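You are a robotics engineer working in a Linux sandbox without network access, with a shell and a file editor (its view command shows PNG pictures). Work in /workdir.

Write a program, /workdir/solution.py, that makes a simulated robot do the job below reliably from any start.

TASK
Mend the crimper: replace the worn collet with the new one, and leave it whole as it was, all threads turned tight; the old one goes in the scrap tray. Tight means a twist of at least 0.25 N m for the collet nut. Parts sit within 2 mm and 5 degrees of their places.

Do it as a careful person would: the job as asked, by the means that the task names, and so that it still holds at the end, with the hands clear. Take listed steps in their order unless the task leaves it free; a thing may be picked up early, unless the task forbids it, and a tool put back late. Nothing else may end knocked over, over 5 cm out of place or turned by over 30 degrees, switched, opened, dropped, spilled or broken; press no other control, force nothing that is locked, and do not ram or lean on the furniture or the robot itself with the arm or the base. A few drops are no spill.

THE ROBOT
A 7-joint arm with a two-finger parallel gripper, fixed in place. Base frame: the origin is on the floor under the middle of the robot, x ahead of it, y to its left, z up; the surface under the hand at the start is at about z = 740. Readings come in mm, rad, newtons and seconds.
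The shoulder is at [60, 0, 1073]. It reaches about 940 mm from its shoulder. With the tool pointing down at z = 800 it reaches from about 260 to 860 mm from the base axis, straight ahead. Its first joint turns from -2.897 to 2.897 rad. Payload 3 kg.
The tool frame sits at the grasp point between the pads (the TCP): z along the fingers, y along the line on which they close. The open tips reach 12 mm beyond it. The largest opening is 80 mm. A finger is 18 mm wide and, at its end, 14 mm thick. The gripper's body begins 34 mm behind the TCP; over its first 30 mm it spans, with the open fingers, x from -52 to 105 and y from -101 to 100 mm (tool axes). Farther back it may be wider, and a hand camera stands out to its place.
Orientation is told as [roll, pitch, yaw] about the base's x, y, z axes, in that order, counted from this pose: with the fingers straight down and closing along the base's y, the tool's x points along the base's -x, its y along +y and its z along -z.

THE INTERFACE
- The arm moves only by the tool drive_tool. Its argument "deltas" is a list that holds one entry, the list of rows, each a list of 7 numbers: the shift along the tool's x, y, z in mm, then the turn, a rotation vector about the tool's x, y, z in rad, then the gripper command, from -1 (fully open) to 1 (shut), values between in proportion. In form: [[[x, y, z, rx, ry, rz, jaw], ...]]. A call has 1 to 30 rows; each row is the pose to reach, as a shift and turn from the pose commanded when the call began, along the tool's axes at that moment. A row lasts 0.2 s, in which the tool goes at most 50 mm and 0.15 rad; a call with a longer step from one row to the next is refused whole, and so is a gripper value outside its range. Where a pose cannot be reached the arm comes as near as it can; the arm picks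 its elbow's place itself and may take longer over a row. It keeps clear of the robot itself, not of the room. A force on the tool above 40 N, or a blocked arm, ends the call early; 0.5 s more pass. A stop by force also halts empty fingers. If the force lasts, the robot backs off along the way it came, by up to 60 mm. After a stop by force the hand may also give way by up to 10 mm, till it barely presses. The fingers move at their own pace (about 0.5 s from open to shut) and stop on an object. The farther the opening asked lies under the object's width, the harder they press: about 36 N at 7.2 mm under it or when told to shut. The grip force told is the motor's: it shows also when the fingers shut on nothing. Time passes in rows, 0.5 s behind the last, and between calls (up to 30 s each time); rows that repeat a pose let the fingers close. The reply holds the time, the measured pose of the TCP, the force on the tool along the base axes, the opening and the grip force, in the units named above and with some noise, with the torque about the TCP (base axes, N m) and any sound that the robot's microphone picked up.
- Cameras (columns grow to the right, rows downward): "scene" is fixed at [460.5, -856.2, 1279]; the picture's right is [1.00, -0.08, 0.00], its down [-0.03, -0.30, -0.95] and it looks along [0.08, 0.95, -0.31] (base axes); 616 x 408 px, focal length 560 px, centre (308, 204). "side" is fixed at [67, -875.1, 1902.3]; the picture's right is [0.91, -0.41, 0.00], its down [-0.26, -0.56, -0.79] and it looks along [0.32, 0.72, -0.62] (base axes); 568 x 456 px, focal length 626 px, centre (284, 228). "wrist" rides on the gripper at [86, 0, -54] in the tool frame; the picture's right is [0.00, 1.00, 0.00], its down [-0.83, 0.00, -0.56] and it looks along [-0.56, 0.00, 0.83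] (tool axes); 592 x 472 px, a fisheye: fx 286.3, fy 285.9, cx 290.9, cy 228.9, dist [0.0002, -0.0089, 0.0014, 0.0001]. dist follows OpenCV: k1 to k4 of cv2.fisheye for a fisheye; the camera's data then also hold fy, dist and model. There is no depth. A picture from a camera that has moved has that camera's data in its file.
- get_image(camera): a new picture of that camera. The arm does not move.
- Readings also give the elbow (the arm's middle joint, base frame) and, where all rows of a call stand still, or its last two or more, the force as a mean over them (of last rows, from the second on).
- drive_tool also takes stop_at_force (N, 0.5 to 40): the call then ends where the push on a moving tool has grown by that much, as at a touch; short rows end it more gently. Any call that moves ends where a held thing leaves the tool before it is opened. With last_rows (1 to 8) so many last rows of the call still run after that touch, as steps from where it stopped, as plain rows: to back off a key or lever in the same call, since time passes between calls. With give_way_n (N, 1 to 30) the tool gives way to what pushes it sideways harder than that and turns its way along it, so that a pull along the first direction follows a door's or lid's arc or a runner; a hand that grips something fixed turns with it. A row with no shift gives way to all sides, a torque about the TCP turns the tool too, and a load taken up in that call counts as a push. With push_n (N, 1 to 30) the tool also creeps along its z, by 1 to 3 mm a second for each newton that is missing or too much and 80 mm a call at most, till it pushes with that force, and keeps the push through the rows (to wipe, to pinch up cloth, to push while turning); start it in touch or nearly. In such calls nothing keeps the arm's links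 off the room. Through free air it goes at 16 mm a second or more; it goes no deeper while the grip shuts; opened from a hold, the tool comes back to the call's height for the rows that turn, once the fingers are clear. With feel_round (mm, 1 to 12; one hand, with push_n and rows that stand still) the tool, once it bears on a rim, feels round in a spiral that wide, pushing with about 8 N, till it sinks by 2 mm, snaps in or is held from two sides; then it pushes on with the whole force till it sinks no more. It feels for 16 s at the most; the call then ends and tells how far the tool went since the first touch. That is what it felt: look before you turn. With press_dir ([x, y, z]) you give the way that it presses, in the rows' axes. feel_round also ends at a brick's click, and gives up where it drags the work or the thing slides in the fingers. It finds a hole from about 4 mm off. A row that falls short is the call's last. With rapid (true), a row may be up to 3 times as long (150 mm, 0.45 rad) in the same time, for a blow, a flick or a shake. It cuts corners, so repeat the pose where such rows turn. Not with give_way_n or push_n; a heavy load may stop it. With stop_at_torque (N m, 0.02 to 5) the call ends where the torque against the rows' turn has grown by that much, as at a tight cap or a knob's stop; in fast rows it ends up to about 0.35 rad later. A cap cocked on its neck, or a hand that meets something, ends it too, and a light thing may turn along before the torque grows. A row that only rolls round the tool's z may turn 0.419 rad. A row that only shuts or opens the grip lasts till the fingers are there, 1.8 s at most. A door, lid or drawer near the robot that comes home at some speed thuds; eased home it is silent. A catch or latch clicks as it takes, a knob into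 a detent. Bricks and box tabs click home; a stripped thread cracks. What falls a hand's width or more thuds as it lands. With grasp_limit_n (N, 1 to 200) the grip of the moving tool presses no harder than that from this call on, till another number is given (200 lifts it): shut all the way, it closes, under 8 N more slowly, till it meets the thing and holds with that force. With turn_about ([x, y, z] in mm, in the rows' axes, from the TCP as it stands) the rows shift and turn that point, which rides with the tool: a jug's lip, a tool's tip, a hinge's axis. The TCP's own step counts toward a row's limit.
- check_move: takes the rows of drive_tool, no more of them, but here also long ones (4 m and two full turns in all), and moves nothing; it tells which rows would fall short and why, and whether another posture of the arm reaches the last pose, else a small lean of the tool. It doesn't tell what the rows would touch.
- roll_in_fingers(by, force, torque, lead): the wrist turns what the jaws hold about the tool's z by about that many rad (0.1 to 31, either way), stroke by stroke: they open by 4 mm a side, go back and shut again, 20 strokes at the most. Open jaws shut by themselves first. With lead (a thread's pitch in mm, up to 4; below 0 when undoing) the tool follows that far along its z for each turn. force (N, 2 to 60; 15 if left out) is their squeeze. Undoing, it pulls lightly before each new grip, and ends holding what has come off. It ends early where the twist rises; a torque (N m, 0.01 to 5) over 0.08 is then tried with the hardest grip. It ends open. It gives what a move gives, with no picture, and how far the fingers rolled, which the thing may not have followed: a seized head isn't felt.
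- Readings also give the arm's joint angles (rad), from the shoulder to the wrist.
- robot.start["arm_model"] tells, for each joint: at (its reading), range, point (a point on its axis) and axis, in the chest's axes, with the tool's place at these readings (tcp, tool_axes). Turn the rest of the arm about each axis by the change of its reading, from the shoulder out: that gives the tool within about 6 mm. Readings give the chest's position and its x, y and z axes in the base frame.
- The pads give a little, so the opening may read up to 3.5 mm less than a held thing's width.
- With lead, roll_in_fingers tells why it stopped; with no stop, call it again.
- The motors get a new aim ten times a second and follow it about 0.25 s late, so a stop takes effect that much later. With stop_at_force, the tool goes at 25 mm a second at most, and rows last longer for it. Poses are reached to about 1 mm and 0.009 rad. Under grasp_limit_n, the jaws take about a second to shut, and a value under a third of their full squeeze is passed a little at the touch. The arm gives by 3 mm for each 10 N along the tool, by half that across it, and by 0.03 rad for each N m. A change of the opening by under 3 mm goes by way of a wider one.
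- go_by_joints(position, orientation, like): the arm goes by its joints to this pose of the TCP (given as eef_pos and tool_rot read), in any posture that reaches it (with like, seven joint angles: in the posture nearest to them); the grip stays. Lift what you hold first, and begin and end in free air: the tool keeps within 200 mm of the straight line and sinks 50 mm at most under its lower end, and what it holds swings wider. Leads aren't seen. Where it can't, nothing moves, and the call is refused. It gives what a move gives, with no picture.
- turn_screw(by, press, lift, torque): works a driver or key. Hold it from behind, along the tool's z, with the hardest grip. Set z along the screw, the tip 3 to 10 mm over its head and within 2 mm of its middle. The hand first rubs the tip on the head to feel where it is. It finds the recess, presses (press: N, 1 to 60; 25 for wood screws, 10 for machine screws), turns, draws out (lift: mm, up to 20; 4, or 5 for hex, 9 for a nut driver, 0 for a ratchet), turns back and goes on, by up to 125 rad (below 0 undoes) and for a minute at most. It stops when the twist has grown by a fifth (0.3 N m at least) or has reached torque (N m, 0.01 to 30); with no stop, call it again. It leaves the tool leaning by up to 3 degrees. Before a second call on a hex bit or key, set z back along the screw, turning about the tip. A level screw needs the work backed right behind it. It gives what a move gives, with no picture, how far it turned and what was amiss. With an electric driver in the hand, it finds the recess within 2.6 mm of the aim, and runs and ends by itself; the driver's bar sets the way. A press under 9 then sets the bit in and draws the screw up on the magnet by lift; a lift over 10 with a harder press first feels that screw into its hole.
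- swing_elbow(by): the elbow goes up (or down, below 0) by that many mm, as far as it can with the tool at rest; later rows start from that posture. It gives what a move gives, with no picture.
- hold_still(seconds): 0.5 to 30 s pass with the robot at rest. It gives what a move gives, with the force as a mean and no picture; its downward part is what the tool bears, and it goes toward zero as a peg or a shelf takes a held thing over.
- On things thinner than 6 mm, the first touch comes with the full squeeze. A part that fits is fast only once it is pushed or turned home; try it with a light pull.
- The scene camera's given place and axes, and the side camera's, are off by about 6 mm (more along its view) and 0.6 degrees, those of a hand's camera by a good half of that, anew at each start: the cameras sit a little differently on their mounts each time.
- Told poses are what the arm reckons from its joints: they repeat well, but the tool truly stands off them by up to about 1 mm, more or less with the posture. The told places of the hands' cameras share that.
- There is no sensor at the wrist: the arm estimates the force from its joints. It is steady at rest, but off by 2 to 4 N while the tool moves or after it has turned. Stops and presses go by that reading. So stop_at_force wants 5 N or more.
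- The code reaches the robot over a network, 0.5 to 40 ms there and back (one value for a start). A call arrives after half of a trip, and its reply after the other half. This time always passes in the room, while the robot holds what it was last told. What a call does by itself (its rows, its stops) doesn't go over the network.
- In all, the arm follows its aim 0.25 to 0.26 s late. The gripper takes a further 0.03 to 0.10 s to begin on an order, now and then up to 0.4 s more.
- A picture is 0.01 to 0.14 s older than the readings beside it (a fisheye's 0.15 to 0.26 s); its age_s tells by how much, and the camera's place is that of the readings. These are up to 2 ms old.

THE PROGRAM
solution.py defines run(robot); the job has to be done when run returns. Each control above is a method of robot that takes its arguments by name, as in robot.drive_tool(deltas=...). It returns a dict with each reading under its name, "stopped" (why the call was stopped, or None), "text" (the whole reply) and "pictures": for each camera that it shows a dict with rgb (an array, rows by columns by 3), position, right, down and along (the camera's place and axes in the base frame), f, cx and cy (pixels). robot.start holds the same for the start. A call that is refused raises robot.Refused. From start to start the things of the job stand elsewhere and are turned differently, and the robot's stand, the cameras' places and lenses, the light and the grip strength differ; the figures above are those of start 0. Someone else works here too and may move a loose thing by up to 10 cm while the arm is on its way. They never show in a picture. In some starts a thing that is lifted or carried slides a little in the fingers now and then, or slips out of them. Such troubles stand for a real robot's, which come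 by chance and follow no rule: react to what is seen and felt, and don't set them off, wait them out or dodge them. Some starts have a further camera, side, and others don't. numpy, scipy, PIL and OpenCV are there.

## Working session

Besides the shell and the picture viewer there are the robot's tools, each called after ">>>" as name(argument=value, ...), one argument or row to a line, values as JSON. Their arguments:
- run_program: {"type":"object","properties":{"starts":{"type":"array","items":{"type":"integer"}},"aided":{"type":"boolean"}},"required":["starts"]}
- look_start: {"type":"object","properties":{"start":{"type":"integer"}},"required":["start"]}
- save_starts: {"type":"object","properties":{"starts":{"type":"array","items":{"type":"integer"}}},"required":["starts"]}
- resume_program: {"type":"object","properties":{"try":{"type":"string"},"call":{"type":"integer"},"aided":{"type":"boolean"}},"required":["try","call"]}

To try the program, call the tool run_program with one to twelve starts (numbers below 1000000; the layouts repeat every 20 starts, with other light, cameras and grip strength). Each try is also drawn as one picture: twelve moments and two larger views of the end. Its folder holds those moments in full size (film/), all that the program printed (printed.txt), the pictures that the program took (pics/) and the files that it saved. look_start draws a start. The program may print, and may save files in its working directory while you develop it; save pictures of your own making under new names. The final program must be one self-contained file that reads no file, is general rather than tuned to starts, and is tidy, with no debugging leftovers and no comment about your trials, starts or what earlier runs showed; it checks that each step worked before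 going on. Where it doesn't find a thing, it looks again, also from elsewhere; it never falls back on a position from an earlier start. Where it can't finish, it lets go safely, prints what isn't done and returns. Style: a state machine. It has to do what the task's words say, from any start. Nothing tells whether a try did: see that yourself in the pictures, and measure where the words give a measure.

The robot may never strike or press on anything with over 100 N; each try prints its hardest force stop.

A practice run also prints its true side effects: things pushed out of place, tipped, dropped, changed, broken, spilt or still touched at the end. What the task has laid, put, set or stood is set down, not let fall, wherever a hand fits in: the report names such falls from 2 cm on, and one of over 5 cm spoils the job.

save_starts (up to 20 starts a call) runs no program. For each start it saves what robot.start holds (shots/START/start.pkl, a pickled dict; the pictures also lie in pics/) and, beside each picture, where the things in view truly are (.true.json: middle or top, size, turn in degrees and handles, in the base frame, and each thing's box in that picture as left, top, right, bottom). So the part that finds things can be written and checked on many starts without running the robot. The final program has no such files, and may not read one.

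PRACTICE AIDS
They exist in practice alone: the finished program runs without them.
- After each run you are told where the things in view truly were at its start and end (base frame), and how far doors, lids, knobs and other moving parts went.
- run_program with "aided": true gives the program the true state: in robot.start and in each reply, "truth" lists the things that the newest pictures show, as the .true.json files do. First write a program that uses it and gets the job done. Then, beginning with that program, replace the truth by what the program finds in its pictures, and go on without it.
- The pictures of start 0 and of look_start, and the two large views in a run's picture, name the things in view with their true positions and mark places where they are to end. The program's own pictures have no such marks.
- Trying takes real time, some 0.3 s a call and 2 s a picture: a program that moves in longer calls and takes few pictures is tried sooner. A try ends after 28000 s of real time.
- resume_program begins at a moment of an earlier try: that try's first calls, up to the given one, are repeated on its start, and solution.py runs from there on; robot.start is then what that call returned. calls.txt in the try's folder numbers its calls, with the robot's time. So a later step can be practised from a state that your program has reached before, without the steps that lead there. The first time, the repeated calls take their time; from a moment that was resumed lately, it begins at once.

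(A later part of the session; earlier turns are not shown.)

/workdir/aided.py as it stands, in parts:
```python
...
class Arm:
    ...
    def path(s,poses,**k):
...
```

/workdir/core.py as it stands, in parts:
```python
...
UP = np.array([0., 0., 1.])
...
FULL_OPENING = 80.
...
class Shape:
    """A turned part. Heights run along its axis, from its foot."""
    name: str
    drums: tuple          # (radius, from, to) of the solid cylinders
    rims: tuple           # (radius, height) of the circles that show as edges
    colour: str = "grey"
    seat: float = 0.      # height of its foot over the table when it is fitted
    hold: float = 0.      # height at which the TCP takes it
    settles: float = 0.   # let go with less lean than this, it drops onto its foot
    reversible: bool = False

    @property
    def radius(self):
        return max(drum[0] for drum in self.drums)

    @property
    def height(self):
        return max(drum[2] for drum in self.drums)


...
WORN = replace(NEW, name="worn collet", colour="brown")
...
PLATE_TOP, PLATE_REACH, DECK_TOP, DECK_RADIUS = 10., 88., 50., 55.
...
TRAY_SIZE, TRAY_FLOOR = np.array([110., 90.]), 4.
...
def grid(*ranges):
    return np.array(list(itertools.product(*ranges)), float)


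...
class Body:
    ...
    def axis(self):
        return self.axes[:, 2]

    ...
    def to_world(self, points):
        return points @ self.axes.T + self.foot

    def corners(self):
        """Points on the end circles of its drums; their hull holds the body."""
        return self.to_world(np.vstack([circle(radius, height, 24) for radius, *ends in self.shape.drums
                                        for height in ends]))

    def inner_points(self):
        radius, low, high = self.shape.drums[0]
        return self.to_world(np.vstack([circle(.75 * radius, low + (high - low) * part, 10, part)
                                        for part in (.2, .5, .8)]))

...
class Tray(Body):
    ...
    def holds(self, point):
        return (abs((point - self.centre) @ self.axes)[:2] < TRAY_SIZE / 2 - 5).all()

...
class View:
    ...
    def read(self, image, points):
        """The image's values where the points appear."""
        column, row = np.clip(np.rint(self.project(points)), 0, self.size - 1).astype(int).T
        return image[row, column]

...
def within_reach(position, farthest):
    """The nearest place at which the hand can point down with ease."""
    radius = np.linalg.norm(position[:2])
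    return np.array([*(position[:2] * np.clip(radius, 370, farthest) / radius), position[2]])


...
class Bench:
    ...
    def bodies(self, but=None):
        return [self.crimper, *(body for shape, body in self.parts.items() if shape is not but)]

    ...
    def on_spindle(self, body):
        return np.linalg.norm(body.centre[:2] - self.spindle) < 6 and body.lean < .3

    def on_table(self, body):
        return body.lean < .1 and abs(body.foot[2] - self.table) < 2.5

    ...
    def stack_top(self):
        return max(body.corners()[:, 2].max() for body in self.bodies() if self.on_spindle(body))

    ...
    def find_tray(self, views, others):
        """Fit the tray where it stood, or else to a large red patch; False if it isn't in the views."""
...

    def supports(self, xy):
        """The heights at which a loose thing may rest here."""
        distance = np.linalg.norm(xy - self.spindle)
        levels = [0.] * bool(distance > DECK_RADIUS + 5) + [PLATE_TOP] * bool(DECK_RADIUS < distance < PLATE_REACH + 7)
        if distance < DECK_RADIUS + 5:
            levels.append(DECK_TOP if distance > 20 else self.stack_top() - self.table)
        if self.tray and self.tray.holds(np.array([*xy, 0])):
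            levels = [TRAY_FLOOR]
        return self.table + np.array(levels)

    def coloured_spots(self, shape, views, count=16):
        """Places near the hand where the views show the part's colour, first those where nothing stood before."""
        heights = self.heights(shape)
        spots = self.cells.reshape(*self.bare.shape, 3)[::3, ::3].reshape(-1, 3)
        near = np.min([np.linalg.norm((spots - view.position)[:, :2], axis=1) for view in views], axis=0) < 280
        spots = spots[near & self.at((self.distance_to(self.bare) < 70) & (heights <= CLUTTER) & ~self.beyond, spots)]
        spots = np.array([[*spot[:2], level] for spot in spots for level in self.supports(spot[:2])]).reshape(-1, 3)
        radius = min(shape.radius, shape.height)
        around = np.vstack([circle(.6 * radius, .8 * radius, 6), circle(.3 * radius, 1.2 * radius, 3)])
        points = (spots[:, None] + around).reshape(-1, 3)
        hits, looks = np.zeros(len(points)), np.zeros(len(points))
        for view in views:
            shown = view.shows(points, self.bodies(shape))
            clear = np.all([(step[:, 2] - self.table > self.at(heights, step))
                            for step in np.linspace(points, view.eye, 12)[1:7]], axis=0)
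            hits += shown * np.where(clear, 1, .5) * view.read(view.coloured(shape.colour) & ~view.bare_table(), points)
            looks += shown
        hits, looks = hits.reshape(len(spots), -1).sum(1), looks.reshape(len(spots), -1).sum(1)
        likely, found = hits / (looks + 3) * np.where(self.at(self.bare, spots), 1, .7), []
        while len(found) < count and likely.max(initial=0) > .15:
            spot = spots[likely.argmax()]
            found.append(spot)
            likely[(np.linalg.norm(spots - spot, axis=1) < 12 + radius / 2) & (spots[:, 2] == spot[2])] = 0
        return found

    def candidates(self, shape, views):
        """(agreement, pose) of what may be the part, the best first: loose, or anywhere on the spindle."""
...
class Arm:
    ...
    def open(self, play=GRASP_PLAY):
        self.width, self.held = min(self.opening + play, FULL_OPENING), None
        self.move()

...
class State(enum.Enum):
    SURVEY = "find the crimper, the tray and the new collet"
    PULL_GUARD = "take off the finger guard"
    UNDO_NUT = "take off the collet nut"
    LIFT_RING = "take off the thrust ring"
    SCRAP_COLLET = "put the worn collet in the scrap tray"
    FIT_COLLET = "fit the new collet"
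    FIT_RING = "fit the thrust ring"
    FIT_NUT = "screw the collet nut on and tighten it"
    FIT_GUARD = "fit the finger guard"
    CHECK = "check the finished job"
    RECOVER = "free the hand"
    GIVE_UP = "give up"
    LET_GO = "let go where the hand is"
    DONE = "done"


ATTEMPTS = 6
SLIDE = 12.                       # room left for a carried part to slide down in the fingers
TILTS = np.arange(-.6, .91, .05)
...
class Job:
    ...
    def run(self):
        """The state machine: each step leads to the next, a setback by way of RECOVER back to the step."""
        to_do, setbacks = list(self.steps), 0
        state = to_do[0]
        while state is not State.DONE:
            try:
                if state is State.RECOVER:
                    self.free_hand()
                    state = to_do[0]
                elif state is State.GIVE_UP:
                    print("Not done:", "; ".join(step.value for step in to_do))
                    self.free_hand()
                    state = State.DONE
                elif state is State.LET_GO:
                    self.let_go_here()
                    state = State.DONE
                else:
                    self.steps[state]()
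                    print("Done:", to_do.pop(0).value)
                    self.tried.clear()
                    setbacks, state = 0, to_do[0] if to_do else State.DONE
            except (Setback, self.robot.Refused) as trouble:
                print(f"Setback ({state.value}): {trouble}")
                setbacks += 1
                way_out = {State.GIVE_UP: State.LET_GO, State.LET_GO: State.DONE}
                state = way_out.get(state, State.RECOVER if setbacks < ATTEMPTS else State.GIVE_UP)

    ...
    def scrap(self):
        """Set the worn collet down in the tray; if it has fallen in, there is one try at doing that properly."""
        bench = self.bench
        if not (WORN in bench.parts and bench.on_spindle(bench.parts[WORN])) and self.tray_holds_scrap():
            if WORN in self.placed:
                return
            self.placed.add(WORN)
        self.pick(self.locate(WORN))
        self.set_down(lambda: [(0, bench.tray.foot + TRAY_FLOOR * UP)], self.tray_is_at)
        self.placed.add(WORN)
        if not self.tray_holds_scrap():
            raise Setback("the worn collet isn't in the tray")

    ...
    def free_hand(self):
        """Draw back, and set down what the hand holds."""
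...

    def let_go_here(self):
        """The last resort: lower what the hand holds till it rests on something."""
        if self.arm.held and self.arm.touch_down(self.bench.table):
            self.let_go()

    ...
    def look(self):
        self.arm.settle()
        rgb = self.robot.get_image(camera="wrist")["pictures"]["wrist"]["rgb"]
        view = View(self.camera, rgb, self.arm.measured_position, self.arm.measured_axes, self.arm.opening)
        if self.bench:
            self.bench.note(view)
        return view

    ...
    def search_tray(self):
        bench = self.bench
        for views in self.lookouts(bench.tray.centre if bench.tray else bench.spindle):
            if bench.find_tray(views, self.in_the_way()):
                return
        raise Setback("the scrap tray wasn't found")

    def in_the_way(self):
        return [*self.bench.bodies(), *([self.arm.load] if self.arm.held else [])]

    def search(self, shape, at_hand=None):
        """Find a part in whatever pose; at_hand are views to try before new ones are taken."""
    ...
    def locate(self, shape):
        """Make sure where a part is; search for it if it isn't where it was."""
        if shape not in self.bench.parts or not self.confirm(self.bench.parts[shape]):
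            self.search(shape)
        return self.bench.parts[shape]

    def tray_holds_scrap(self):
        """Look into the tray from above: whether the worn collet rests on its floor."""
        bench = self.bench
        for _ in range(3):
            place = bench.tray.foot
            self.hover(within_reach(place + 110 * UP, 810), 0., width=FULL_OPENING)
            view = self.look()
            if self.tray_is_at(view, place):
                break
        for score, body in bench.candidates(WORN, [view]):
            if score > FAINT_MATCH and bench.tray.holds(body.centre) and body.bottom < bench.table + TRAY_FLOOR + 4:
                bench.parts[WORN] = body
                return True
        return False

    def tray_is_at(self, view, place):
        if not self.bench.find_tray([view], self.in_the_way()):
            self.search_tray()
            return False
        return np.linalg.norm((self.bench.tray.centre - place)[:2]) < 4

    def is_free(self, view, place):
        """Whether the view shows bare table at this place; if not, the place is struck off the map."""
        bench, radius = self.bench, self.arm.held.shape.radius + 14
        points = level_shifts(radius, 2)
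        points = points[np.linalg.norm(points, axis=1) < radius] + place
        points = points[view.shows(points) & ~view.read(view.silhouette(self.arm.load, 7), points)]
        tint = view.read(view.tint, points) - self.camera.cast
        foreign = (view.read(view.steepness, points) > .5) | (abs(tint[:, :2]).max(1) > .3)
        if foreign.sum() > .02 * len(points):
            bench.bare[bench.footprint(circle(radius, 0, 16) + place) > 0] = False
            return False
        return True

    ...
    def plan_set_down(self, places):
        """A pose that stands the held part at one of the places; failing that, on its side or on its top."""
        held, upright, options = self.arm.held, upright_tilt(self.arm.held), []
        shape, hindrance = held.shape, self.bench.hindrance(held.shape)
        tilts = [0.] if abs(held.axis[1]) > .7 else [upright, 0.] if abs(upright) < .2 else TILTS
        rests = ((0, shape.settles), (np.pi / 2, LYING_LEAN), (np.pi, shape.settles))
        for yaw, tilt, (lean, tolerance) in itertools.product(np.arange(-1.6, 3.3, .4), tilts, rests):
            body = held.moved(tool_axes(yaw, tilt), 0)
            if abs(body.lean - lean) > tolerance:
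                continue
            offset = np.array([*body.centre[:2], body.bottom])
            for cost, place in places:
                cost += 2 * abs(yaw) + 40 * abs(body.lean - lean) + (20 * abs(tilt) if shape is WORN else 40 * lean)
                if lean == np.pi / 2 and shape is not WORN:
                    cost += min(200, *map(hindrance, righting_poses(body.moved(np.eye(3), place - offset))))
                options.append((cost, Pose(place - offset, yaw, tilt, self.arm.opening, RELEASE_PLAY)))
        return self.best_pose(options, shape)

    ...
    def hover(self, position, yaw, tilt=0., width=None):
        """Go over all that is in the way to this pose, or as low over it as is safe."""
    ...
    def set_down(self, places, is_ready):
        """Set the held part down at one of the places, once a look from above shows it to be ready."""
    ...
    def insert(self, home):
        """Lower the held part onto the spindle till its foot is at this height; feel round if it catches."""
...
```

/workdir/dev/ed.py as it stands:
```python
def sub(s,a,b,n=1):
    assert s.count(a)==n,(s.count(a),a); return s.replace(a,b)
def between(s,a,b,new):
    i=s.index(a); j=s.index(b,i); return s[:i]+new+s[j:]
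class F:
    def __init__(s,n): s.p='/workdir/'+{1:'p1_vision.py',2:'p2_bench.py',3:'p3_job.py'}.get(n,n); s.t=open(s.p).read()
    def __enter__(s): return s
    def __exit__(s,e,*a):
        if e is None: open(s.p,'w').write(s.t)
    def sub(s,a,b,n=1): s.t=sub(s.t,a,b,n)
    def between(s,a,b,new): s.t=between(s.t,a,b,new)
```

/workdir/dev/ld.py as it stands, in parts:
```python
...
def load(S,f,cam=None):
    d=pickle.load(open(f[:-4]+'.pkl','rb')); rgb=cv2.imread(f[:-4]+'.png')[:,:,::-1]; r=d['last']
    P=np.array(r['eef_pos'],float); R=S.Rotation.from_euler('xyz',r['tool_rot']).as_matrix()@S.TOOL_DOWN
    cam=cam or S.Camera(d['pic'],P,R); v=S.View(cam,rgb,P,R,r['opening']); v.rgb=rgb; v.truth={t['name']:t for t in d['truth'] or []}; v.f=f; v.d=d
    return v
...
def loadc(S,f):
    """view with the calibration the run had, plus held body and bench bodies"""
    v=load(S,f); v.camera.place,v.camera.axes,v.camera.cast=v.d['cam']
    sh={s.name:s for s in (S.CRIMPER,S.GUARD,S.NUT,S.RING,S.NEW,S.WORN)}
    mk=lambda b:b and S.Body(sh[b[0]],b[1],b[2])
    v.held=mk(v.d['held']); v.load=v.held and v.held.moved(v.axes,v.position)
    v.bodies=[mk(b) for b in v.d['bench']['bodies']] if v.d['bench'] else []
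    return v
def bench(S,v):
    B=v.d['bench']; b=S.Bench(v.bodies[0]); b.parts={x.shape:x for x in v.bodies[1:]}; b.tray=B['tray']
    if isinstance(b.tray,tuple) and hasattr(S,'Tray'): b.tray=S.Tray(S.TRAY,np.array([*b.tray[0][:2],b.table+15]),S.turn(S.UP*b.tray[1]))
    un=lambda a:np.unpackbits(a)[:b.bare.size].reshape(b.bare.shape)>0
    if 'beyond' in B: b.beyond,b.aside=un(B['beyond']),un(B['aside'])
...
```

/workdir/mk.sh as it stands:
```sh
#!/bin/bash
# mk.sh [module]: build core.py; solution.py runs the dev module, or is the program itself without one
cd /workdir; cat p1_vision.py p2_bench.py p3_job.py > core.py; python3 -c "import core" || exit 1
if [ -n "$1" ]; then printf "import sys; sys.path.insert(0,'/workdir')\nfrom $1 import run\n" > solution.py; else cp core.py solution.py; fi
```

```bash
cd /workdir && python3 - <<'E'
import sys; sys.path.insert(0,'dev')
from ed import F
with F(1) as f:
    f.sub('''    @property
    def lean(self):''','''    @property
    def top(self):
        return self.corners()[:, 2].max()

    @property
    def lean(self):''')
    f.sub('''    def inner_points(self):
        return self.to_world(grid((-.8''','''    def places(self):
        """(cost, place) on its floor; the middle is best."""
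        spots = grid((-26, 0, 26), (-16, 0, 16), [TRAY_FLOOR])
        return list(zip(np.linalg.norm(spots, axis=1) / 2, self.to_world(spots)))

    def inner_points(self):
        return self.to_world(grid((-.8''')
with F(2) as f:
    f.sub("return max(body.corners()[:, 2].max() for body in self.bodies() if self.on_spindle(body))","return max(body.top for body in self.bodies() if self.on_spindle(body))")
    f.between('    def supports(self, xy):','    def coloured_spots','''    def supports(self, xy):
        """The heights at which a loose thing may rest here."""
        if self.tray and self.tray.holds(np.array([*xy, 0])):
            return [self.table + TRAY_FLOOR]
        distance = np.linalg.norm(xy - self.spindle)
        if distance < 20:
            return [self.stack_top()]
        zones = ((0, DECK_RADIUS + 5, np.inf), (PLATE_TOP, DECK_RADIUS, PLATE_REACH + 7), (DECK_TOP, 0, DECK_RADIUS + 5))
        return ([self.table + height for height, inner, outer in zones if inner < distance < outer]
                + [body.top for body in self.parts.values() if np.linalg.norm(xy - body.centre[:2]) < body.shape.radius])

''')
with F(3) as f:
    f.sub('''    RECOVER = "free the hand"
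''','''    RECOVER = "free the hand"
    TAKE_STOCK = "look whether the loose parts are where they were"
''')
    f.sub("ATTEMPTS = 6","ATTEMPTS = 8")
    f.sub('''                    self.free_hand()
                    state = to_do[0]
''','''                    self.free_hand()
                    state = State.TAKE_STOCK if self.bench and setbacks > 1 else to_do[0]
                elif state is State.TAKE_STOCK:
                    self.take_stock()
                    state = to_do[0]
''')
    f.sub("self.set_down(lambda: [(0, bench.tray.foot + TRAY_FLOOR * UP)], self.tray_is_at)","self.set_down(lambda: bench.tray.places(), lambda view, _: self.tray_stays(view))")
    f.sub('''    def let_go_here(self):''','''    def take_stock(self):
        """Find the parts on the table anew; one that fell may have knocked them."""
        for shape, body in list(self.bench.parts.items()):
            if self.bench.on_table(body):
                self.locate(shape)

    def let_go_here(self):''')
    f.sub('''            place = bench.tray.foot
            self.hover(within_reach(place + 110 * UP, 810), 0., width=FULL_OPENING)
            view = self.look()
            if self.tray_is_at(view, place):
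''','''            self.hover(within_reach(bench.tray.foot + 110 * UP, 810), 0., width=FULL_OPENING)
            view = self.look()
            if self.tray_stays(view):
''')
    f.between("    def tray_is_at(self, view, place):","    def is_free(",'''    def tray_stays(self, view):
        """Whether the view shows the tray where it was; if not, it is found anew."""
        before = self.bench.tray.centre
        if not self.bench.find_tray([view], self.in_the_way()):
            self.search_tray()
            return False
        return np.linalg.norm(self.bench.tray.centre - before) < 4

''')
    f.sub('''        tilts = [0.] if abs(held.axis[1]) > .7 else [upright, 0.] if abs(upright) < .2 else TILTS
''','''        tilts = TILTS
        if shape is not WORN:
            tilts = [0.] if abs(held.axis[1]) > .7 else [upright, 0.] if abs(upright) < .2 else TILTS
''')
E
./mk.sh harness; python3 - <<'E'
import sys; sys.path.insert(0,'/workdir/dev')
from ld import *; import core as S
for n in (20,28,32,38):
    vs=[loadc(S,glob.glob(f'runs/048_start15/x_{k:03d}_*.png')[0]) for k in (n-1,n)]; b=bench(S,vs[1])
    print(n,[('%.2f'%s,np.round(x.centre).tolist(),'%.1f'%x.lean) for s,x in b.candidates(S.NUT,vs)[:2]])
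import json
for s in range(20):
    T={t['name']:t for f in glob.glob(f'/workdir/shots/{s}/pics/*.true.json') for t in json.load(open(f))['things']}
    print(s,*['%s %s r%.0f'%(k,np.array(T[k].get('centre',T[k].get('top')))[:2],np.linalg.norm(T[k].get('centre',T[k].get('top'))[:2])) for k in ('finger guard','scrap','new collet') if k in T])
E
```

```text
20 [('0.42', [785.0, -64.0, 757.0], '1.5'), ('0.37', [641.0, 102.0, 761.0], '1.6')]
28 [('0.36', [606.0, 73.0, 813.0], '3.1'), ('0.32', [621.0, 102.0, 770.0], '1.5')]
32 [('0.37', [780.0, -62.0, 761.0], '1.6'), ('0.36', [781.0, -63.0, 760.0], '1.5')]
38 [('0.35', [698.0, -109.0, 761.0], '1.7'), ('0.35', [698.0, -108.0, 762.0], '1.5')]
0 finger guard [610. 320.] r689 scrap [643. 145.] r659 new collet [517. 241.] r570
1 finger guard [510. 270.] r577 scrap [580. 425.] r719 new collet [549. 162.] r572
2 finger guard [560. 370.] r671 scrap [584. 217.] r623 new collet [702. 270.] r752
3 finger guard [610. 320.] r689 scrap [680. 475.] r829 new collet [739. 295.] r796
4 finger guard [510. 170.] r538 scrap [580. 325.] r665 new collet [496.  69.] r501
5 finger guard [660. 170.] r682 scrap [730. 325.] r799 new collet [681.  55.] r683
6 finger guard [510. 320.] r602 scrap [580. 475.] r750 new collet [363. 389.] r532
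7 finger guard [460. 370.] r590 scrap [530. 525.] r746 new collet [503. 168.] r530
8 finger guard [510. 170.] r538 scrap [580. 325.] r665 new collet [509.  -7.] r509
9 finger guard [610. 370.] r713 scrap [680. 525.] r859 new collet [681. 278.] r736
10 finger guard [560. 220.] r602 scrap [630. 375.] r733 new collet [562.  57.] r565
11 finger guard [510. 220.] r555 scrap [580. 375.] r691 new collet [649. 114.] r659
12 finger guard [610. 270.] r667 scrap [680. 425.] r802 new collet [697.  66.] r700
13 finger guard [510. 270.] r577 scrap [580. 425.] r719 new collet [625. 202.] r657
14 finger guard [510. 320.] r602 scrap [580. 475.] r750 new collet [617. 375.] r722
15 finger guard [610. 170.] r633 scrap [680. 325.] r754 new collet [725. 127.] r736
16 finger guard [560. 220.] r602 scrap [630. 375.] r733 new collet [692. 246.] r734
17 finger guard [560. 270.] r622 scrap [630. 425.] r760 new collet [491. 391.] r628
18 finger guard [610. 220.] r648 scrap [680. 375.] r777 new collet [498. 263.] r563
19 finger guard [510. 170.] r538 scrap [580. 325.] r665 new collet [458. 277.] r535
```

>>> run_program(
  starts=[9,3,8,14,16,18,19],
  aided=true,
)

```text
start 9: the program ran to its end; ended at 572 s after 358 calls; force stops 0; side effects: none; picture: runs/049_start9/film.png
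truly, at the start (base frame, mm): new collet middle [681.0, 278.0, 759.0], turned 56.0 degrees; collet nut middle [610.0, 370.0, 824.0], turned -90.0 degrees; finger guard middle [610.0, 370.0, 819.0], turned -90.0 degrees; scrap top [680.0, 525.0, 744.0], turned -90.0 degrees; red plug middle [609.0, -2.0, 746.0], turned -90.0 degrees; green plug middle [609.0, -58.0, 746.0], turned -90.0 degrees; red air hose middle [493.0, 40.0, 743.0]; green air hose middle [493.0, -100.0, 743.0]; red plug middle [609.0, 82.0, 746.0], turned -90.0 degrees; green plug middle [609.0, -142.0, 746.0], turned -90.0 degrees
truly, at the end (base frame, mm): new collet middle [610.0, 370.0, 820.0], turned 56.0 degrees; collet nut middle [610.0, 370.0, 824.0], turned 7.0 degrees; finger guard middle [610.0, 370.0, 819.0], turned -90.0 degrees; worn collet middle [686.0, 526.0, 763.0], turned -90.0 degrees; scrap top [680.0, 525.0, 744.0], turned -90.0 degrees; scrap tray middle [680.0, 525.0, 755.0], turned -90.0 degrees; red plug middle [609.0, 82.0, 746.0], turned -90.0 degrees; leaflet middle [866.0, 272.0, 873.0], turned -88.0 degrees; red air hose middle [493.0, 40.0, 743.0]
Twist on the collet nut: 0.48 N m
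sounds ['pop', 'snap'] cpu 35

start 3: the program ran to its end; ended at 536 s after 338 calls; force stops 0; side effects: none; picture: runs/049_start3/film.png
truly, at the start (base frame, mm): new collet middle [739.0, 295.0, 759.0], turned -81.0 degrees; collet nut middle [610.0, 320.0, 824.0], turned -90.0 degrees; finger guard middle [610.0, 320.0, 819.0], turned -90.0 degrees; scrap top [680.0, 475.0, 744.0], turned -90.0 degrees
truly, at the end (base frame, mm): new collet middle [610.0, 320.0, 820.0], turned -99.0 degrees; collet nut middle [610.0, 320.0, 824.0], turned 157.0 degrees; finger guard middle [610.0, 320.0, 819.0], turned -90.0 degrees; worn collet middle [682.0, 476.0, 763.0], turned -90.0 degrees; scrap top [680.0, 475.0, 744.0], turned -90.0 degrees; scrap tray middle [680.0, 475.0, 755.0], turned -90.0 degrees; red plug middle [609.0, 32.0, 746.0], turned -90.0 degrees; red air hose middle [493.0, -10.0, 743.0]; leaflet middle [913.0, 308.0, 873.0], turned -98.0 degrees; red plug middle [609.0, -52.0, 746.0], turned -90.0 degrees
Twist on the collet nut: 0.38 N m
sounds ['pop', 'snap'] cpu 28

start 8: the program ran to its end; ended at 854 s after 535 calls; force stops 0; side effects: none; picture: runs/049_start8/film.png
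truly, at the start (base frame, mm): new collet middle [509.0, -7.0, 759.0], turned -118.0 degrees; collet nut middle [510.0, 170.0, 824.0], turned -90.0 degrees; finger guard middle [510.0, 170.0, 819.0], turned -90.0 degrees; scrap top [580.0, 325.0, 744.0], turned -90.0 degrees; red air hose middle [393.0, -160.0, 743.0]; red plug middle [509.0, -118.0, 746.0], turned -90.0 degrees; red plug middle [509.0, -202.0, 746.0], turned -90.0 degrees; green plug middle [509.0, -258.0, 746.0], turned -90.0 degrees; green air hose middle [393.0, -300.0, 743.0]
truly, at the end (base frame, mm): new collet middle [510.0, 170.0, 820.0], turned 104.0 degrees; collet nut middle [510.0, 170.0, 824.0], turned 18.0 degrees; finger guard middle [510.0, 170.0, 819.0], turned -90.0 degrees; worn collet middle [581.0, 327.0, 763.0], turned -90.0 degrees; scrap top [581.0, 326.0, 744.0], turned -90.0 degrees; scrap tray middle [581.0, 326.0, 755.0], turned -90.0 degrees; red plug middle [511.0, -120.0, 747.0], turned -92.0 degrees; leaflet middle [768.0, 84.0, 873.0], turned -85.0 degrees; red air hose middle [395.0, -159.0, 743.0]
Setback (take off the thrust ring): the thrust ring slipped out of the fingers
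Setback (fit the new collet): the new collet slipped out of the fingers
Setback (fit the new collet): the new collet slipped out of the fingers
Setback (fit the new collet): a pose was out of reach
Setback (fit the new collet): the new collet slipped out of the fingers
Twist on the collet nut: 0.33 N m
sounds ['pop', 'thud', 'snap'] cpu 85

start 14: the program ran to its end; ended at 580 s after 359 calls; force stops 0; side effects: none; picture: runs/049_start14/film.png
truly, at the start (base frame, mm): new collet middle [617.0, 375.0, 759.0], turned -49.0 degrees; collet nut middle [510.0, 320.0, 824.0], turned -90.0 degrees; finger guard middle [510.0, 320.0, 819.0], turned -90.0 degrees; worn collet middle [510.0, 320.0, 820.0], turned -90.0 degrees; scrap top [580.0, 475.0, 744.0], turned -90.0 degrees; leaflet middle [792.0, 301.0, 873.0], turned -83.0 degrees; red plug middle [509.0, 32.0, 746.0], turned -90.0 degrees
truly, at the end (base frame, mm): new collet middle [510.0, 320.0, 820.0], turned 139.0 degrees; collet nut middle [510.0, 320.0, 824.0], turned 8.0 degrees; finger guard middle [510.0, 320.0, 819.0], turned -89.0 degrees; worn collet middle [582.0, 477.0, 763.0], turned -90.0 degrees; scrap top [580.0, 475.0, 744.0], turned -90.0 degrees; scrap tray middle [580.0, 475.0, 755.0], turned -90.0 degrees; red plug middle [509.0, 32.0, 746.0], turned -90.0 degrees; leaflet middle [792.0, 301.0, 873.0], turned -83.0 degrees; red air hose middle [393.0, -10.0, 743.0]
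Setback (take off the finger guard): the part didn't touch down where the table should be
Setback (take off the thrust ring): the thrust ring slipped out of the fingers
Twist on the collet nut: 0.43 N m
sounds ['pop', 'thud', 'snap'] cpu 31

start 16: the program ran to its end; ended at 527 s after 335 calls; force stops 0; side effects: none; picture: runs/049_start16/film.png
truly, at the start (base frame, mm): new collet middle [692.0, 246.0, 759.0], turned 50.0 degrees; collet nut middle [560.0, 220.0, 824.0], turned -90.0 degrees; finger guard middle [560.0, 220.0, 819.0], turned -90.0 degrees; worn collet middle [560.0, 220.0, 820.0], turned -90.0 degrees; scrap top [630.0, 375.0, 744.0], turned -90.0 degrees; red plug middle [559.0, -68.0, 746.0], turned -90.0 degrees; red air hose middle [443.0, -110.0, 743.0]; red plug middle [559.0, -152.0, 746.0], turned -90.0 degrees
truly, at the end (base frame, mm): new collet middle [560.0, 220.0, 820.0], turned 50.0 degrees; collet nut middle [560.0, 220.0, 824.0], turned 20.0 degrees; finger guard middle [560.0, 220.0, 819.0], turned -90.0 degrees; worn collet middle [630.0, 376.0, 763.0], turned -90.0 degrees; scrap top [630.0, 375.0, 744.0], turned -90.0 degrees; scrap tray middle [630.0, 375.0, 755.0], turned -90.0 degrees; red plug middle [559.0, -68.0, 746.0], turned -90.0 degrees; leaflet middle [828.0, 217.0, 873.0], turned -89.0 degrees; red air hose middle [443.0, -110.0, 743.0]; red plug middle [559.0, -152.0, 746.0], turned -90.0 degrees
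Twist on the collet nut: 0.43 N m
sounds ['pop', 'snap'] cpu 27

start 18: the program ran to its end; ended at 573 s after 355 calls; force stops 0; side effects: none; picture: runs/049_start18/film.png
truly, at the start (base frame, mm): new collet middle [498.0, 263.0, 759.0], turned 53.0 degrees; finger guard middle [610.0, 220.0, 819.0], turned -90.0 degrees; scrap top [680.0, 375.0, 744.0], turned -90.0 degrees
truly, at the end (base frame, mm): new collet middle [610.0, 220.0, 820.0], turned 52.0 degrees; collet nut middle [610.0, 220.0, 824.0], turned 19.0 degrees; finger guard middle [610.0, 220.0, 819.0], turned -90.0 degrees; worn collet middle [679.0, 376.0, 763.0], turned -90.0 degrees; scrap top [681.0, 375.0, 744.0], turned -90.0 degrees; scrap tray middle [681.0, 375.0, 755.0], turned -90.0 degrees; red plug middle [609.0, -68.0, 746.0], turned -90.0 degrees; red air hose middle [493.0, -110.0, 743.0]; leaflet middle [913.0, 180.0, 873.0], turned -100.0 degrees; red plug middle [609.0, -152.0, 746.0], turned -90.0 degrees
Setback (take off the thrust ring): the thrust ring slipped out of the fingers
Twist on the collet nut: 0.38 N m
sounds ['pop', 'snap'] cpu 30

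start 19: the program ran to its end; ended at 732 s after 533 calls; force stops 0; side effects: ch ring on the floor; picture: runs/049_start19/film.png
truly, at the start (base frame, mm): new collet middle [458.0, 277.0, 759.0], turned -55.0 degrees; finger guard middle [510.0, 170.0, 819.0], turned -90.0 degrees; worn collet middle [510.0, 170.0, 820.0], turned -90.0 degrees; scrap top [580.0, 325.0, 744.0], turned -90.0 degrees; red plug middle [509.0, -118.0, 746.0], turned -90.0 degrees
truly, at the end (base frame, mm): new collet middle [458.0, 277.0, 759.0], turned -55.0 degrees; collet nut middle [396.0, 57.0, 756.0], turned -118.0 degrees; finger guard middle [495.0, 23.0, 769.0], turned -90.0 degrees; worn collet middle [510.0, 170.0, 820.0], turned -90.0 degrees; scrap top [580.0, 325.0, 744.0], turned -90.0 degrees; scrap tray middle [580.0, 325.0, 755.0], turned -90.0 degrees
Setback (take off the thrust ring): the thrust ring slipped out of the fingers
Setback (take off the thrust ring): the thrust ring wasn't found
Setback (take off the thrust ring): the thrust ring wasn't found
Setback (take off the thrust ring): the thrust ring wasn't found
Setback (take off the thrust ring): the thrust ring wasn't found
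Setback (take off the thrust ring): the thrust ring wasn't found
Setback (take off the thrust ring): the thrust ring wasn't found
Setback (take off the thrust ring): the thrust ring wasn't found
Not done: take off the thrust ring; put the worn collet in the scrap tray; fit the new collet; fit the thrust ring; screw the collet nut on and tighte
sounds ['pop', 'thud'] cpu 71
```

```bash
cd /workdir && cat > dev/slips.py <<'E'
import glob,re,collections,sys
takes=collections.Counter(); slips=collections.Counter(); slid=collections.defaultdict(list)
for run in sorted(glob.glob('runs/0[2-9]*')):
    if int(run[5:8])<int(sys.argv[1]): continue
    try: L=open(run+'/log.txt').read().split('\n')
    except: continue
    part=None
    for i,l in enumerate(L):
        m=re.search(r'locate (.*?) \[',l)
        if m: part=m[1]
        if l.startswith('    take'):
            takes[part]+=1; z0=float(re.search(r'\[(.*?)\]',l)[1].split()[2]); it=i
        m=re.search(r'hold \[(.*?)\]',l)
        if m and part and 'z0' in dir():
            dz=float(m[1].split()[2])-z0
            if abs(dz)>.7: slid[part].append(round(dz,1))
        if 'slipped out' in l and not L[i-1].startswith('DROP'):
            slips[part]+=1; print(run[5:],part,'|',l[9:32],'|',' / '.join(re.sub(r'stopped in |; the commanded.*?one| +(?= )','',x.strip())[:95] for x in L[it+1:i]))
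print(takes); print(slips); print(dict(slid))
E
python3 dev/slips.py 30 | cut -c1-260
```

```text
033_start4 collet nut | take off the collet nut | #21 hold [3.29 0.24 0.94] 2.759 0.79 err [-1.19 -0.12 1.68] true tilt 103 / ! row 3: the held thing left the tool [415.5, 36.4, 791.2] o 0.0 t 223.4
040_start14 new collet | fit the new collet): th | ! row 3: the held thing left the tool [459.2, 91.7, 817.7] o 0.0 t 451.2
040_start14 new collet | fit the new collet): th | ! row 3: the held thing left the tool [470.4, 93.9, 818.2] o 1.0 t 517.5
040_start7 thrust ring | fit the thrust ring): t | ! thud row 7: the held thing left the tool [462.0, 368.7, 879.4] o 0.0 t 364.7
041_start8 worn collet | put the worn collet in  | ! row 3: the held thing left the tool [561.5, 252.3, 822.5] o 0.0 t 331.1
044_start10 new collet | fit the new collet): th | ! thud [565.1, 61.7, 867.4] o 7.8 t 692.8 / ! row 4: the held thing left the tool [562.1, 119.9, 866.6] o 0.0 t 693.9
044_start4 thrust ring | take off the thrust rin | 
044_start7 thrust ring | fit the thrust ring): t | ! row 5: the held thing left the tool [338.2, 455.9, 879.8] o 0.0 t 448.2
044_start7 thrust ring | fit the thrust ring): t | ! row 5: the held thing left the tool [338.8, 488.1, 880.2] o 0.0 t 484.1
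044_start7 thrust ring | fit the thrust ring): t | ! row 5: the held thing left the tool [338.4, 457.6, 880.3] o 0.0 t 518.4
048_start0 thrust ring | take off the thrust rin | #18 hold [-0.27 -0.03 7.79] 0.000 0.83 err [0.07 0.14 0.31] true tilt 0
048_start11 finger guard | take off the finger gua | ! pop [510.3, 220.0, 886.4] o 58.2 t 57.7 / ! thud row 6: the held thing left the tool [507.4, 72.9, 908.6] o 0.0 t 61.7
048_start2 thrust ring | fit the thrust ring): t | ! thud row 5: the held thing left the tool [561.4, 368.7, 878.9] o 0.0 t 575.2
049_start14 thrust ring | take off the thrust rin | ! thud [381.7, 320.6, 879.7] o 29.3 t 209.2 / ! row 3: the held thing left the tool [381.6, 319.3, 822.8] o 0.0 t 210.4
049_start18 thrust ring | take off the thrust rin | ! row 5: the held thing left the tool [610.0, 219.4, 857.2] o 0.0 t 194.0
049_start19 thrust ring | take off the thrust rin | ! thud, thud row 5: the held thing left the tool [381.1, 170.6, 878.9] o 0.0 t 197.6
049_start8 thrust ring | take off the thrust rin | ! thud [380.8, 170.0, 879.3] o 0.0 t 196.4
049_start8 new collet | fit the new collet): th | 
049_start8 new collet | fit the new collet): th | 
049_start8 new collet | fit the new collet): th | #54 hold [ 4.7 -0.02 15.87] 2.368 0.72 err [ 0.57 0.68 -1.05] true tilt 91
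Counter({'new collet': 99, 'collet nut': 79, 'finger guard': 76, 'thrust ring': 75, 'worn collet': 54})
Counter({'thrust ring': 11, 'new collet': 6, 'collet nut': 1, 'worn collet': 1, 'finger guard': 1})
{'worn collet': [-1.1, 2.3], 'new collet': [-0.9, 2.2, 2.5, 1.5, 1.4, -0.8, -0.8, 4.5, -0.9, -1.4, 1.1, 1.1, 3.9], 'finger guard': [-1.0, 0.9, -0.9, -1.3, 25.4, -1.3, -1.3], 'collet nut': [-3.2, -1.1, -1.5], 'thrust ring': [0.7, 0.7, 1.3]}
```

```bash
cd /workdir && for r in 044_start4 048_start0 049_start8 049_start14 049_start18 049_start19; do echo "== $r"; grep -v "^Done" runs/$r/log.txt | grep -n -B5 -A7 -m1 "thrust ring slipped" | cut -c1-175; done; echo; grep -v "^Done" runs/049_start14/log.txt | sed -n '3,16p' | cut -c1-175
```

```text
== 044_start4
12-  #15 hold [0.46 0.11 4.49] 0.001 0.80 err [-0.97 -0.59 -0.79] true tilt 0
13-    touch True foot [487.9  -19.13 739.51] lean 0.00 yaw -0.00 tilt 0.00 t 182.9
14-  #16 locate collet nut [488.51 -18.92 755.28] lean 0.00 0.66 err [-0.49  0.08 -0.72] true tilt 0
15-  #17 locate thrust ring [508.89 169.5  829.78] lean 0.00 0.91 err [-1.11 -0.5  -1.22] true tilt 0
16-    take [-0.2   0.    8.42] [ 0. -0. -1.] o 29.1 yaw 0.00 tilt 0.00
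17:Setback (take off the thrust ring): the thrust ring slipped out of the fingers
18-  #19 candidates [('0.59', [510.0, 170.0, 836.0]), ('0.29', [531.0, 147.0, 804.0]), ('0.25', [530.0, 144.0, 803.0])]
19-  #22 inspect [510.31 170.12 835.73] [-0.09  0.08  0.99] True
20-  #22 search thrust ring [509.8  169.96 836.4 ] [-0.03  0.08  1.  ] err [-1.2  -1.04 -3.6 ] true tilt 21
21-  #22 locate thrust ring [509.8  169.96 836.4 ] lean 0.09 0.60 err [-1.2  -1.04 -3.6 ] true tilt 21
22-    take [0.12 0.   8.8 ] [ 0.03  0.   -1.  ] o 30.4 yaw 0.00 tilt 0.00
23-  #23 hold [-4.39  0.16  9.53] -0.021 0.36 err [ 2.38  1.01 -5.07] true tilt 23
24-  #24 hold [-4.39  0.16  9.53] -0.021 0.33 err [ 2.77  1.54 -5.33] true tilt 22
== 048_start0
13-    touch True foot [507.36 154.35 740.21] lean 0.00 yaw -0.00 tilt 0.00 t 173.8
14-  #16 locate collet nut [507.21 154.53 756.2 ] lean 0.00 0.77 err [-0.79  0.53  0.2 ] true tilt 0
15-  #17 locate thrust ring [609.65 320.02 830.7 ] lean 0.00 0.91 err [-0.35  0.02 -0.3 ] true tilt 0
16-    take [-0.05  0.    7.8 ] [-0. -0. -1.] o 29.3 yaw 0.00 tilt 0.00
17-  #18 hold [-0.27 -0.03  7.79] 0.000 0.83 err [0.07 0.14 0.31] true tilt 0
18:Setback (take off the thrust ring): the thrust ring slipped out of the fingers
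19-  #20 candidates [('0.95', [448.0, 275.0, 746.0]), ('0.95', [448.0, 275.0, 745.0]), ('0.95', [448.0, 275.0, 745.0])]
20-  #23 inspect [447.69 274.57 745.68] [0.03 0.02 1.  ] True
21-  #23 search thrust ring [447.64 274.64 745.62] [0.   0.02 1.  ] err [-0.36 -0.36 -0.38] true tilt 0
22-  #23 locate thrust ring [447.64 274.64 745.62] lean 0.02 0.89 err [-0.36 -0.36 -0.38] true tilt 0
23-  #24 locate thrust ring [447.65 274.66 745.62] lean 0.02 0.89 err [-0.35 -0.34 -0.38] true tilt 0
24-  #25 locate worn collet [609.54 320.12 819.7 ] lean 0.00 0.58 err [-0.46  0.12 -0.3 ] true tilt 0
25-    take [-0.23  0.    8.3 ] [-0.  0. -1.] o 19.0 yaw 0.00 tilt 0.00
== 049_start8
13-    touch True foot [431.65  29.37 739.43] lean 0.00 yaw -0.00 tilt 0.00 t 176.5
14-  #16 locate collet nut [430.48  29.28 756.48] lean 0.00 0.70 err [-0.52  0.28  0.48] true tilt 0
15-  #17 locate thrust ring [509.13 170.13 830.98] lean 0.00 0.88 err [-0.87  0.13 -0.02] true tilt 0
16-    take [-0.16  0.    8.52] [ 0. -0. -1.] o 29.2 yaw 0.00 tilt 0.00
17-    ! thud  [380.8, 170.0, 879.3] o 0.0 t 196.4
18:Setback (take off the thrust ring): the thrust ring slipped out of the fingers
19-  #19 candidates [('0.95', [367.0, 174.0, 746.0]), ('0.95', [367.0, 174.0, 746.0]), ('0.95', [367.0, 174.0, 746.0])]
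20-  #22 inspect [367.31 173.52 745.72] [-0.01  0.02  1.  ] True
21-  #22 search thrust ring [367.15 173.53 745.74] [0.   0.02 1.  ] err [ 0.15  0.53 -0.26] true tilt 0
22-  #22 locate thrust ring [367.15 173.53 745.74] lean 0.03 0.86 err [ 0.15  0.53 -0.26] true tilt 0
23-  #23 locate thrust ring [367.12 173.47 745.74] lean 0.03 0.86 err [ 0.12  0.47 -0.26] true tilt 0
24-  #24 locate worn collet [509.38 170.31 819.98] lean 0.00 0.60 err [-0.62  0.31 -0.02] true tilt 0
25-    take [-0.07  0.    8.72] [-0.  0. -1.] o 19.1 yaw 0.00 tilt 0.00
== 049_start14
18-  #18 locate collet nut [409.04 194.75 756.49] lean 0.00 0.80 err [0.04 0.75 0.49] true tilt 0
19-  #19 locate thrust ring [509.71 320.48 830.99] lean 0.00 0.83 err [-0.29  0.48 -0.01] true tilt 0
20-    take [0.45 0.   8.32] [ 0. -0. -1.] o 29.1 yaw 0.00 tilt 0.00
21-    ! thud  [381.7, 320.6, 879.7] o 29.3 t 209.2
22-    !  stopped in row 3: the held thing left the tool; the commanded pose is now the measured one [381.6, 319.3, 822.8] o 0.0 t 210.4
23:Setback (take off the thrust ring): the thrust ring slipped out of the fingers
24-  #21 candidates [('0.95', [386.0, 335.0, 745.0]), ('0.95', [386.0, 335.0, 745.0]), ('0.95', [386.0, 335.0, 745.0])]
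25-  #24 inspect [385.7  335.   745.31] [-0.    0.03  1.  ] True
26-  #24 search thrust ring [385.3  335.26 745.64] [-0.    0.02  1.  ] err [ 0.3   0.26 -0.36] true tilt 0
27-  #24 locate thrust ring [385.3  335.26 745.64] lean 0.02 0.85 err [ 0.3   0.26 -0.36] true tilt 0
28-  #25 locate thrust ring [385.33 335.26 745.64] lean 0.02 0.85 err [ 0.33  0.26 -0.36] true tilt 0
29-  #26 locate worn collet [509.57 320.85 819.99] lean 0.00 0.58 err [-0.43  0.85 -0.01] true tilt 0
30-    take [0.96 0.   9.11] [-0.  0. -1.] o 18.9 yaw 0.00 tilt 0.00
== 049_start18
13-    touch True foot [499.31 103.02 739.43] lean 0.00 yaw -0.00 tilt -0.00 t 175.7
14-  #16 locate collet nut [498.61 103.   756.29] lean 0.00 0.74 err [-0.39  0.    0.29] true tilt 0
15-  #17 locate thrust ring [609.8  219.72 830.79] lean 0.00 0.91 err [-0.2  -0.28 -0.21] true tilt 0
16-    take [-0.18  0.    8.81] [-0. -0. -1.] o 29.1 yaw 0.00 tilt 0.00
17-    !  stopped in row 5: the held thing left the tool; the commanded pose is now the measured one [610.0, 219.4, 857.2] o 0.0 t 194.0
18:Setback (take off the thrust ring): the thrust ring slipped out of the fingers
19-  #19 candidates [('0.92', [610.0, 219.0, 830.0]), ('0.26', [604.0, 216.0, 845.0]), ('0.20', [628.0, 235.0, 804.0])]
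20-  #22 inspect [610.02 219.42 830.16] [ 0.01 -0.01  1.  ] True
21-  #22 search thrust ring [609.78 219.4  830.79] [0. 0. 1.] err [-0.22  0.4  -0.21] true tilt 0
22-  #22 locate thrust ring [609.78 219.4  830.79] lean 0.00 0.90 err [-0.22  0.4  -0.21] true tilt 0
23-    take [-0.27  0.    8.71] [-0.  0. -1.] o 29.1 yaw 0.00 tilt 0.00
24-  #23 hold [-0.89  0.1   8.7 ] -0.001 0.79 err [ 0.5   0.3  -0.19] true tilt 0
25-    touch True foot [734.5  127.   739.51] lean 0.00 yaw -0.00 tilt -0.00 t 236.6
== 049_start19
13-    touch True foot [396.42  57.14 739.71] lean 0.00 yaw -0.00 tilt 0.00 t 176.9
14-  #16 locate collet nut [396.22  57.41 756.25] lean 0.00 0.74 err [0.22 0.41 0.25] true tilt 0
15-  #17 locate thrust ring [509.7  170.09 830.74] lean 0.00 0.91 err [-0.3   0.09 -0.26] true tilt 0
16-    take [0.07 0.   7.96] [ 0. -0. -1.] o 29.2 yaw 0.00 tilt 0.00
17-    ! thud, thud stopped in row 5: the held thing left the tool; the commanded pose is now the measured one [381.1, 170.6, 878.9] o 0.0 t 197.6
18:Setback (take off the thrust ring): the thrust ring slipped out of the fingers
19-    ! thud  [381.1, 170.6, 878.9] o 18.1 t 198.5
20-  #19 candidates [('-0.00', [507.0, 166.0, 830.0])]
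21-  #21 candidates [('-0.00', [505.0, 167.0, 831.0])]
22-  #23 candidates [('0.00', [508.0, 168.0, 829.0])]
23-  #25 candidates [('-0.00', [508.0, 168.0, 830.0])]
24-  #27 candidates [('0.00', [509.0, 169.0, 829.0])]
25-  #29 candidates [('0.00', [507.0, 168.0, 832.0])]

  #10 search new collet [617.7  376.02 758.99] [0. 0. 1.] err [ 0.7   1.02 -0.01] true tilt 0
  #11 locate finger guard [510.61 320.71 818.99] lean 0.00 0.82 err [ 0.61  0.71 -0.01] true tilt 0
    take [-0.01  0.   13.41] [-0. -0. -1.] o 58.2 yaw 0.00 tilt 0.00
    ! pop  [510.8, 321.1, 886.6] o 58.2 t 56.0
  #12 hold [-0.44  0.21 13.38] -0.000 0.79 err [0.49 0.51 0.02] true tilt 0
    touch True foot [510.86 173.62 765.82] lean 0.00 yaw -0.00 tilt -0.00 t 65.4
Setback (take off the finger guard): the part didn't touch down where the table should be
  #13 hold [-0.12  0.47 38.83] -0.013 0.76 err [ 0.27  0.87 -0.23] true tilt 1
    touch True foot [509.49 173.99 740.07] lean 0.02 yaw -0.00 tilt -0.00 t 74.7
  #14 locate finger guard [510.37 173.98 768.99] lean 0.00 0.84 err [ 0.37  0.98 -0.01] true tilt 0
  #15 locate finger guard [510.25 173.64 768.99] lean 0.00 0.82 err [ 0.25  0.64 -0.01] true tilt 0
  #16 locate collet nut [510.44 320.41 824.06] lean 0.00 0.73 err [0.44 0.41 0.06] true tilt 0
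    take [-0.01  0.    4.5 ] [ 0. -0. -1.] o 42.8 yaw -0.94 tilt 0.00
  #17 hold [-1.38  0.05  4.45] 0.002 0.80 err [ 1.56  0.64 -0.46] true tilt 0
```

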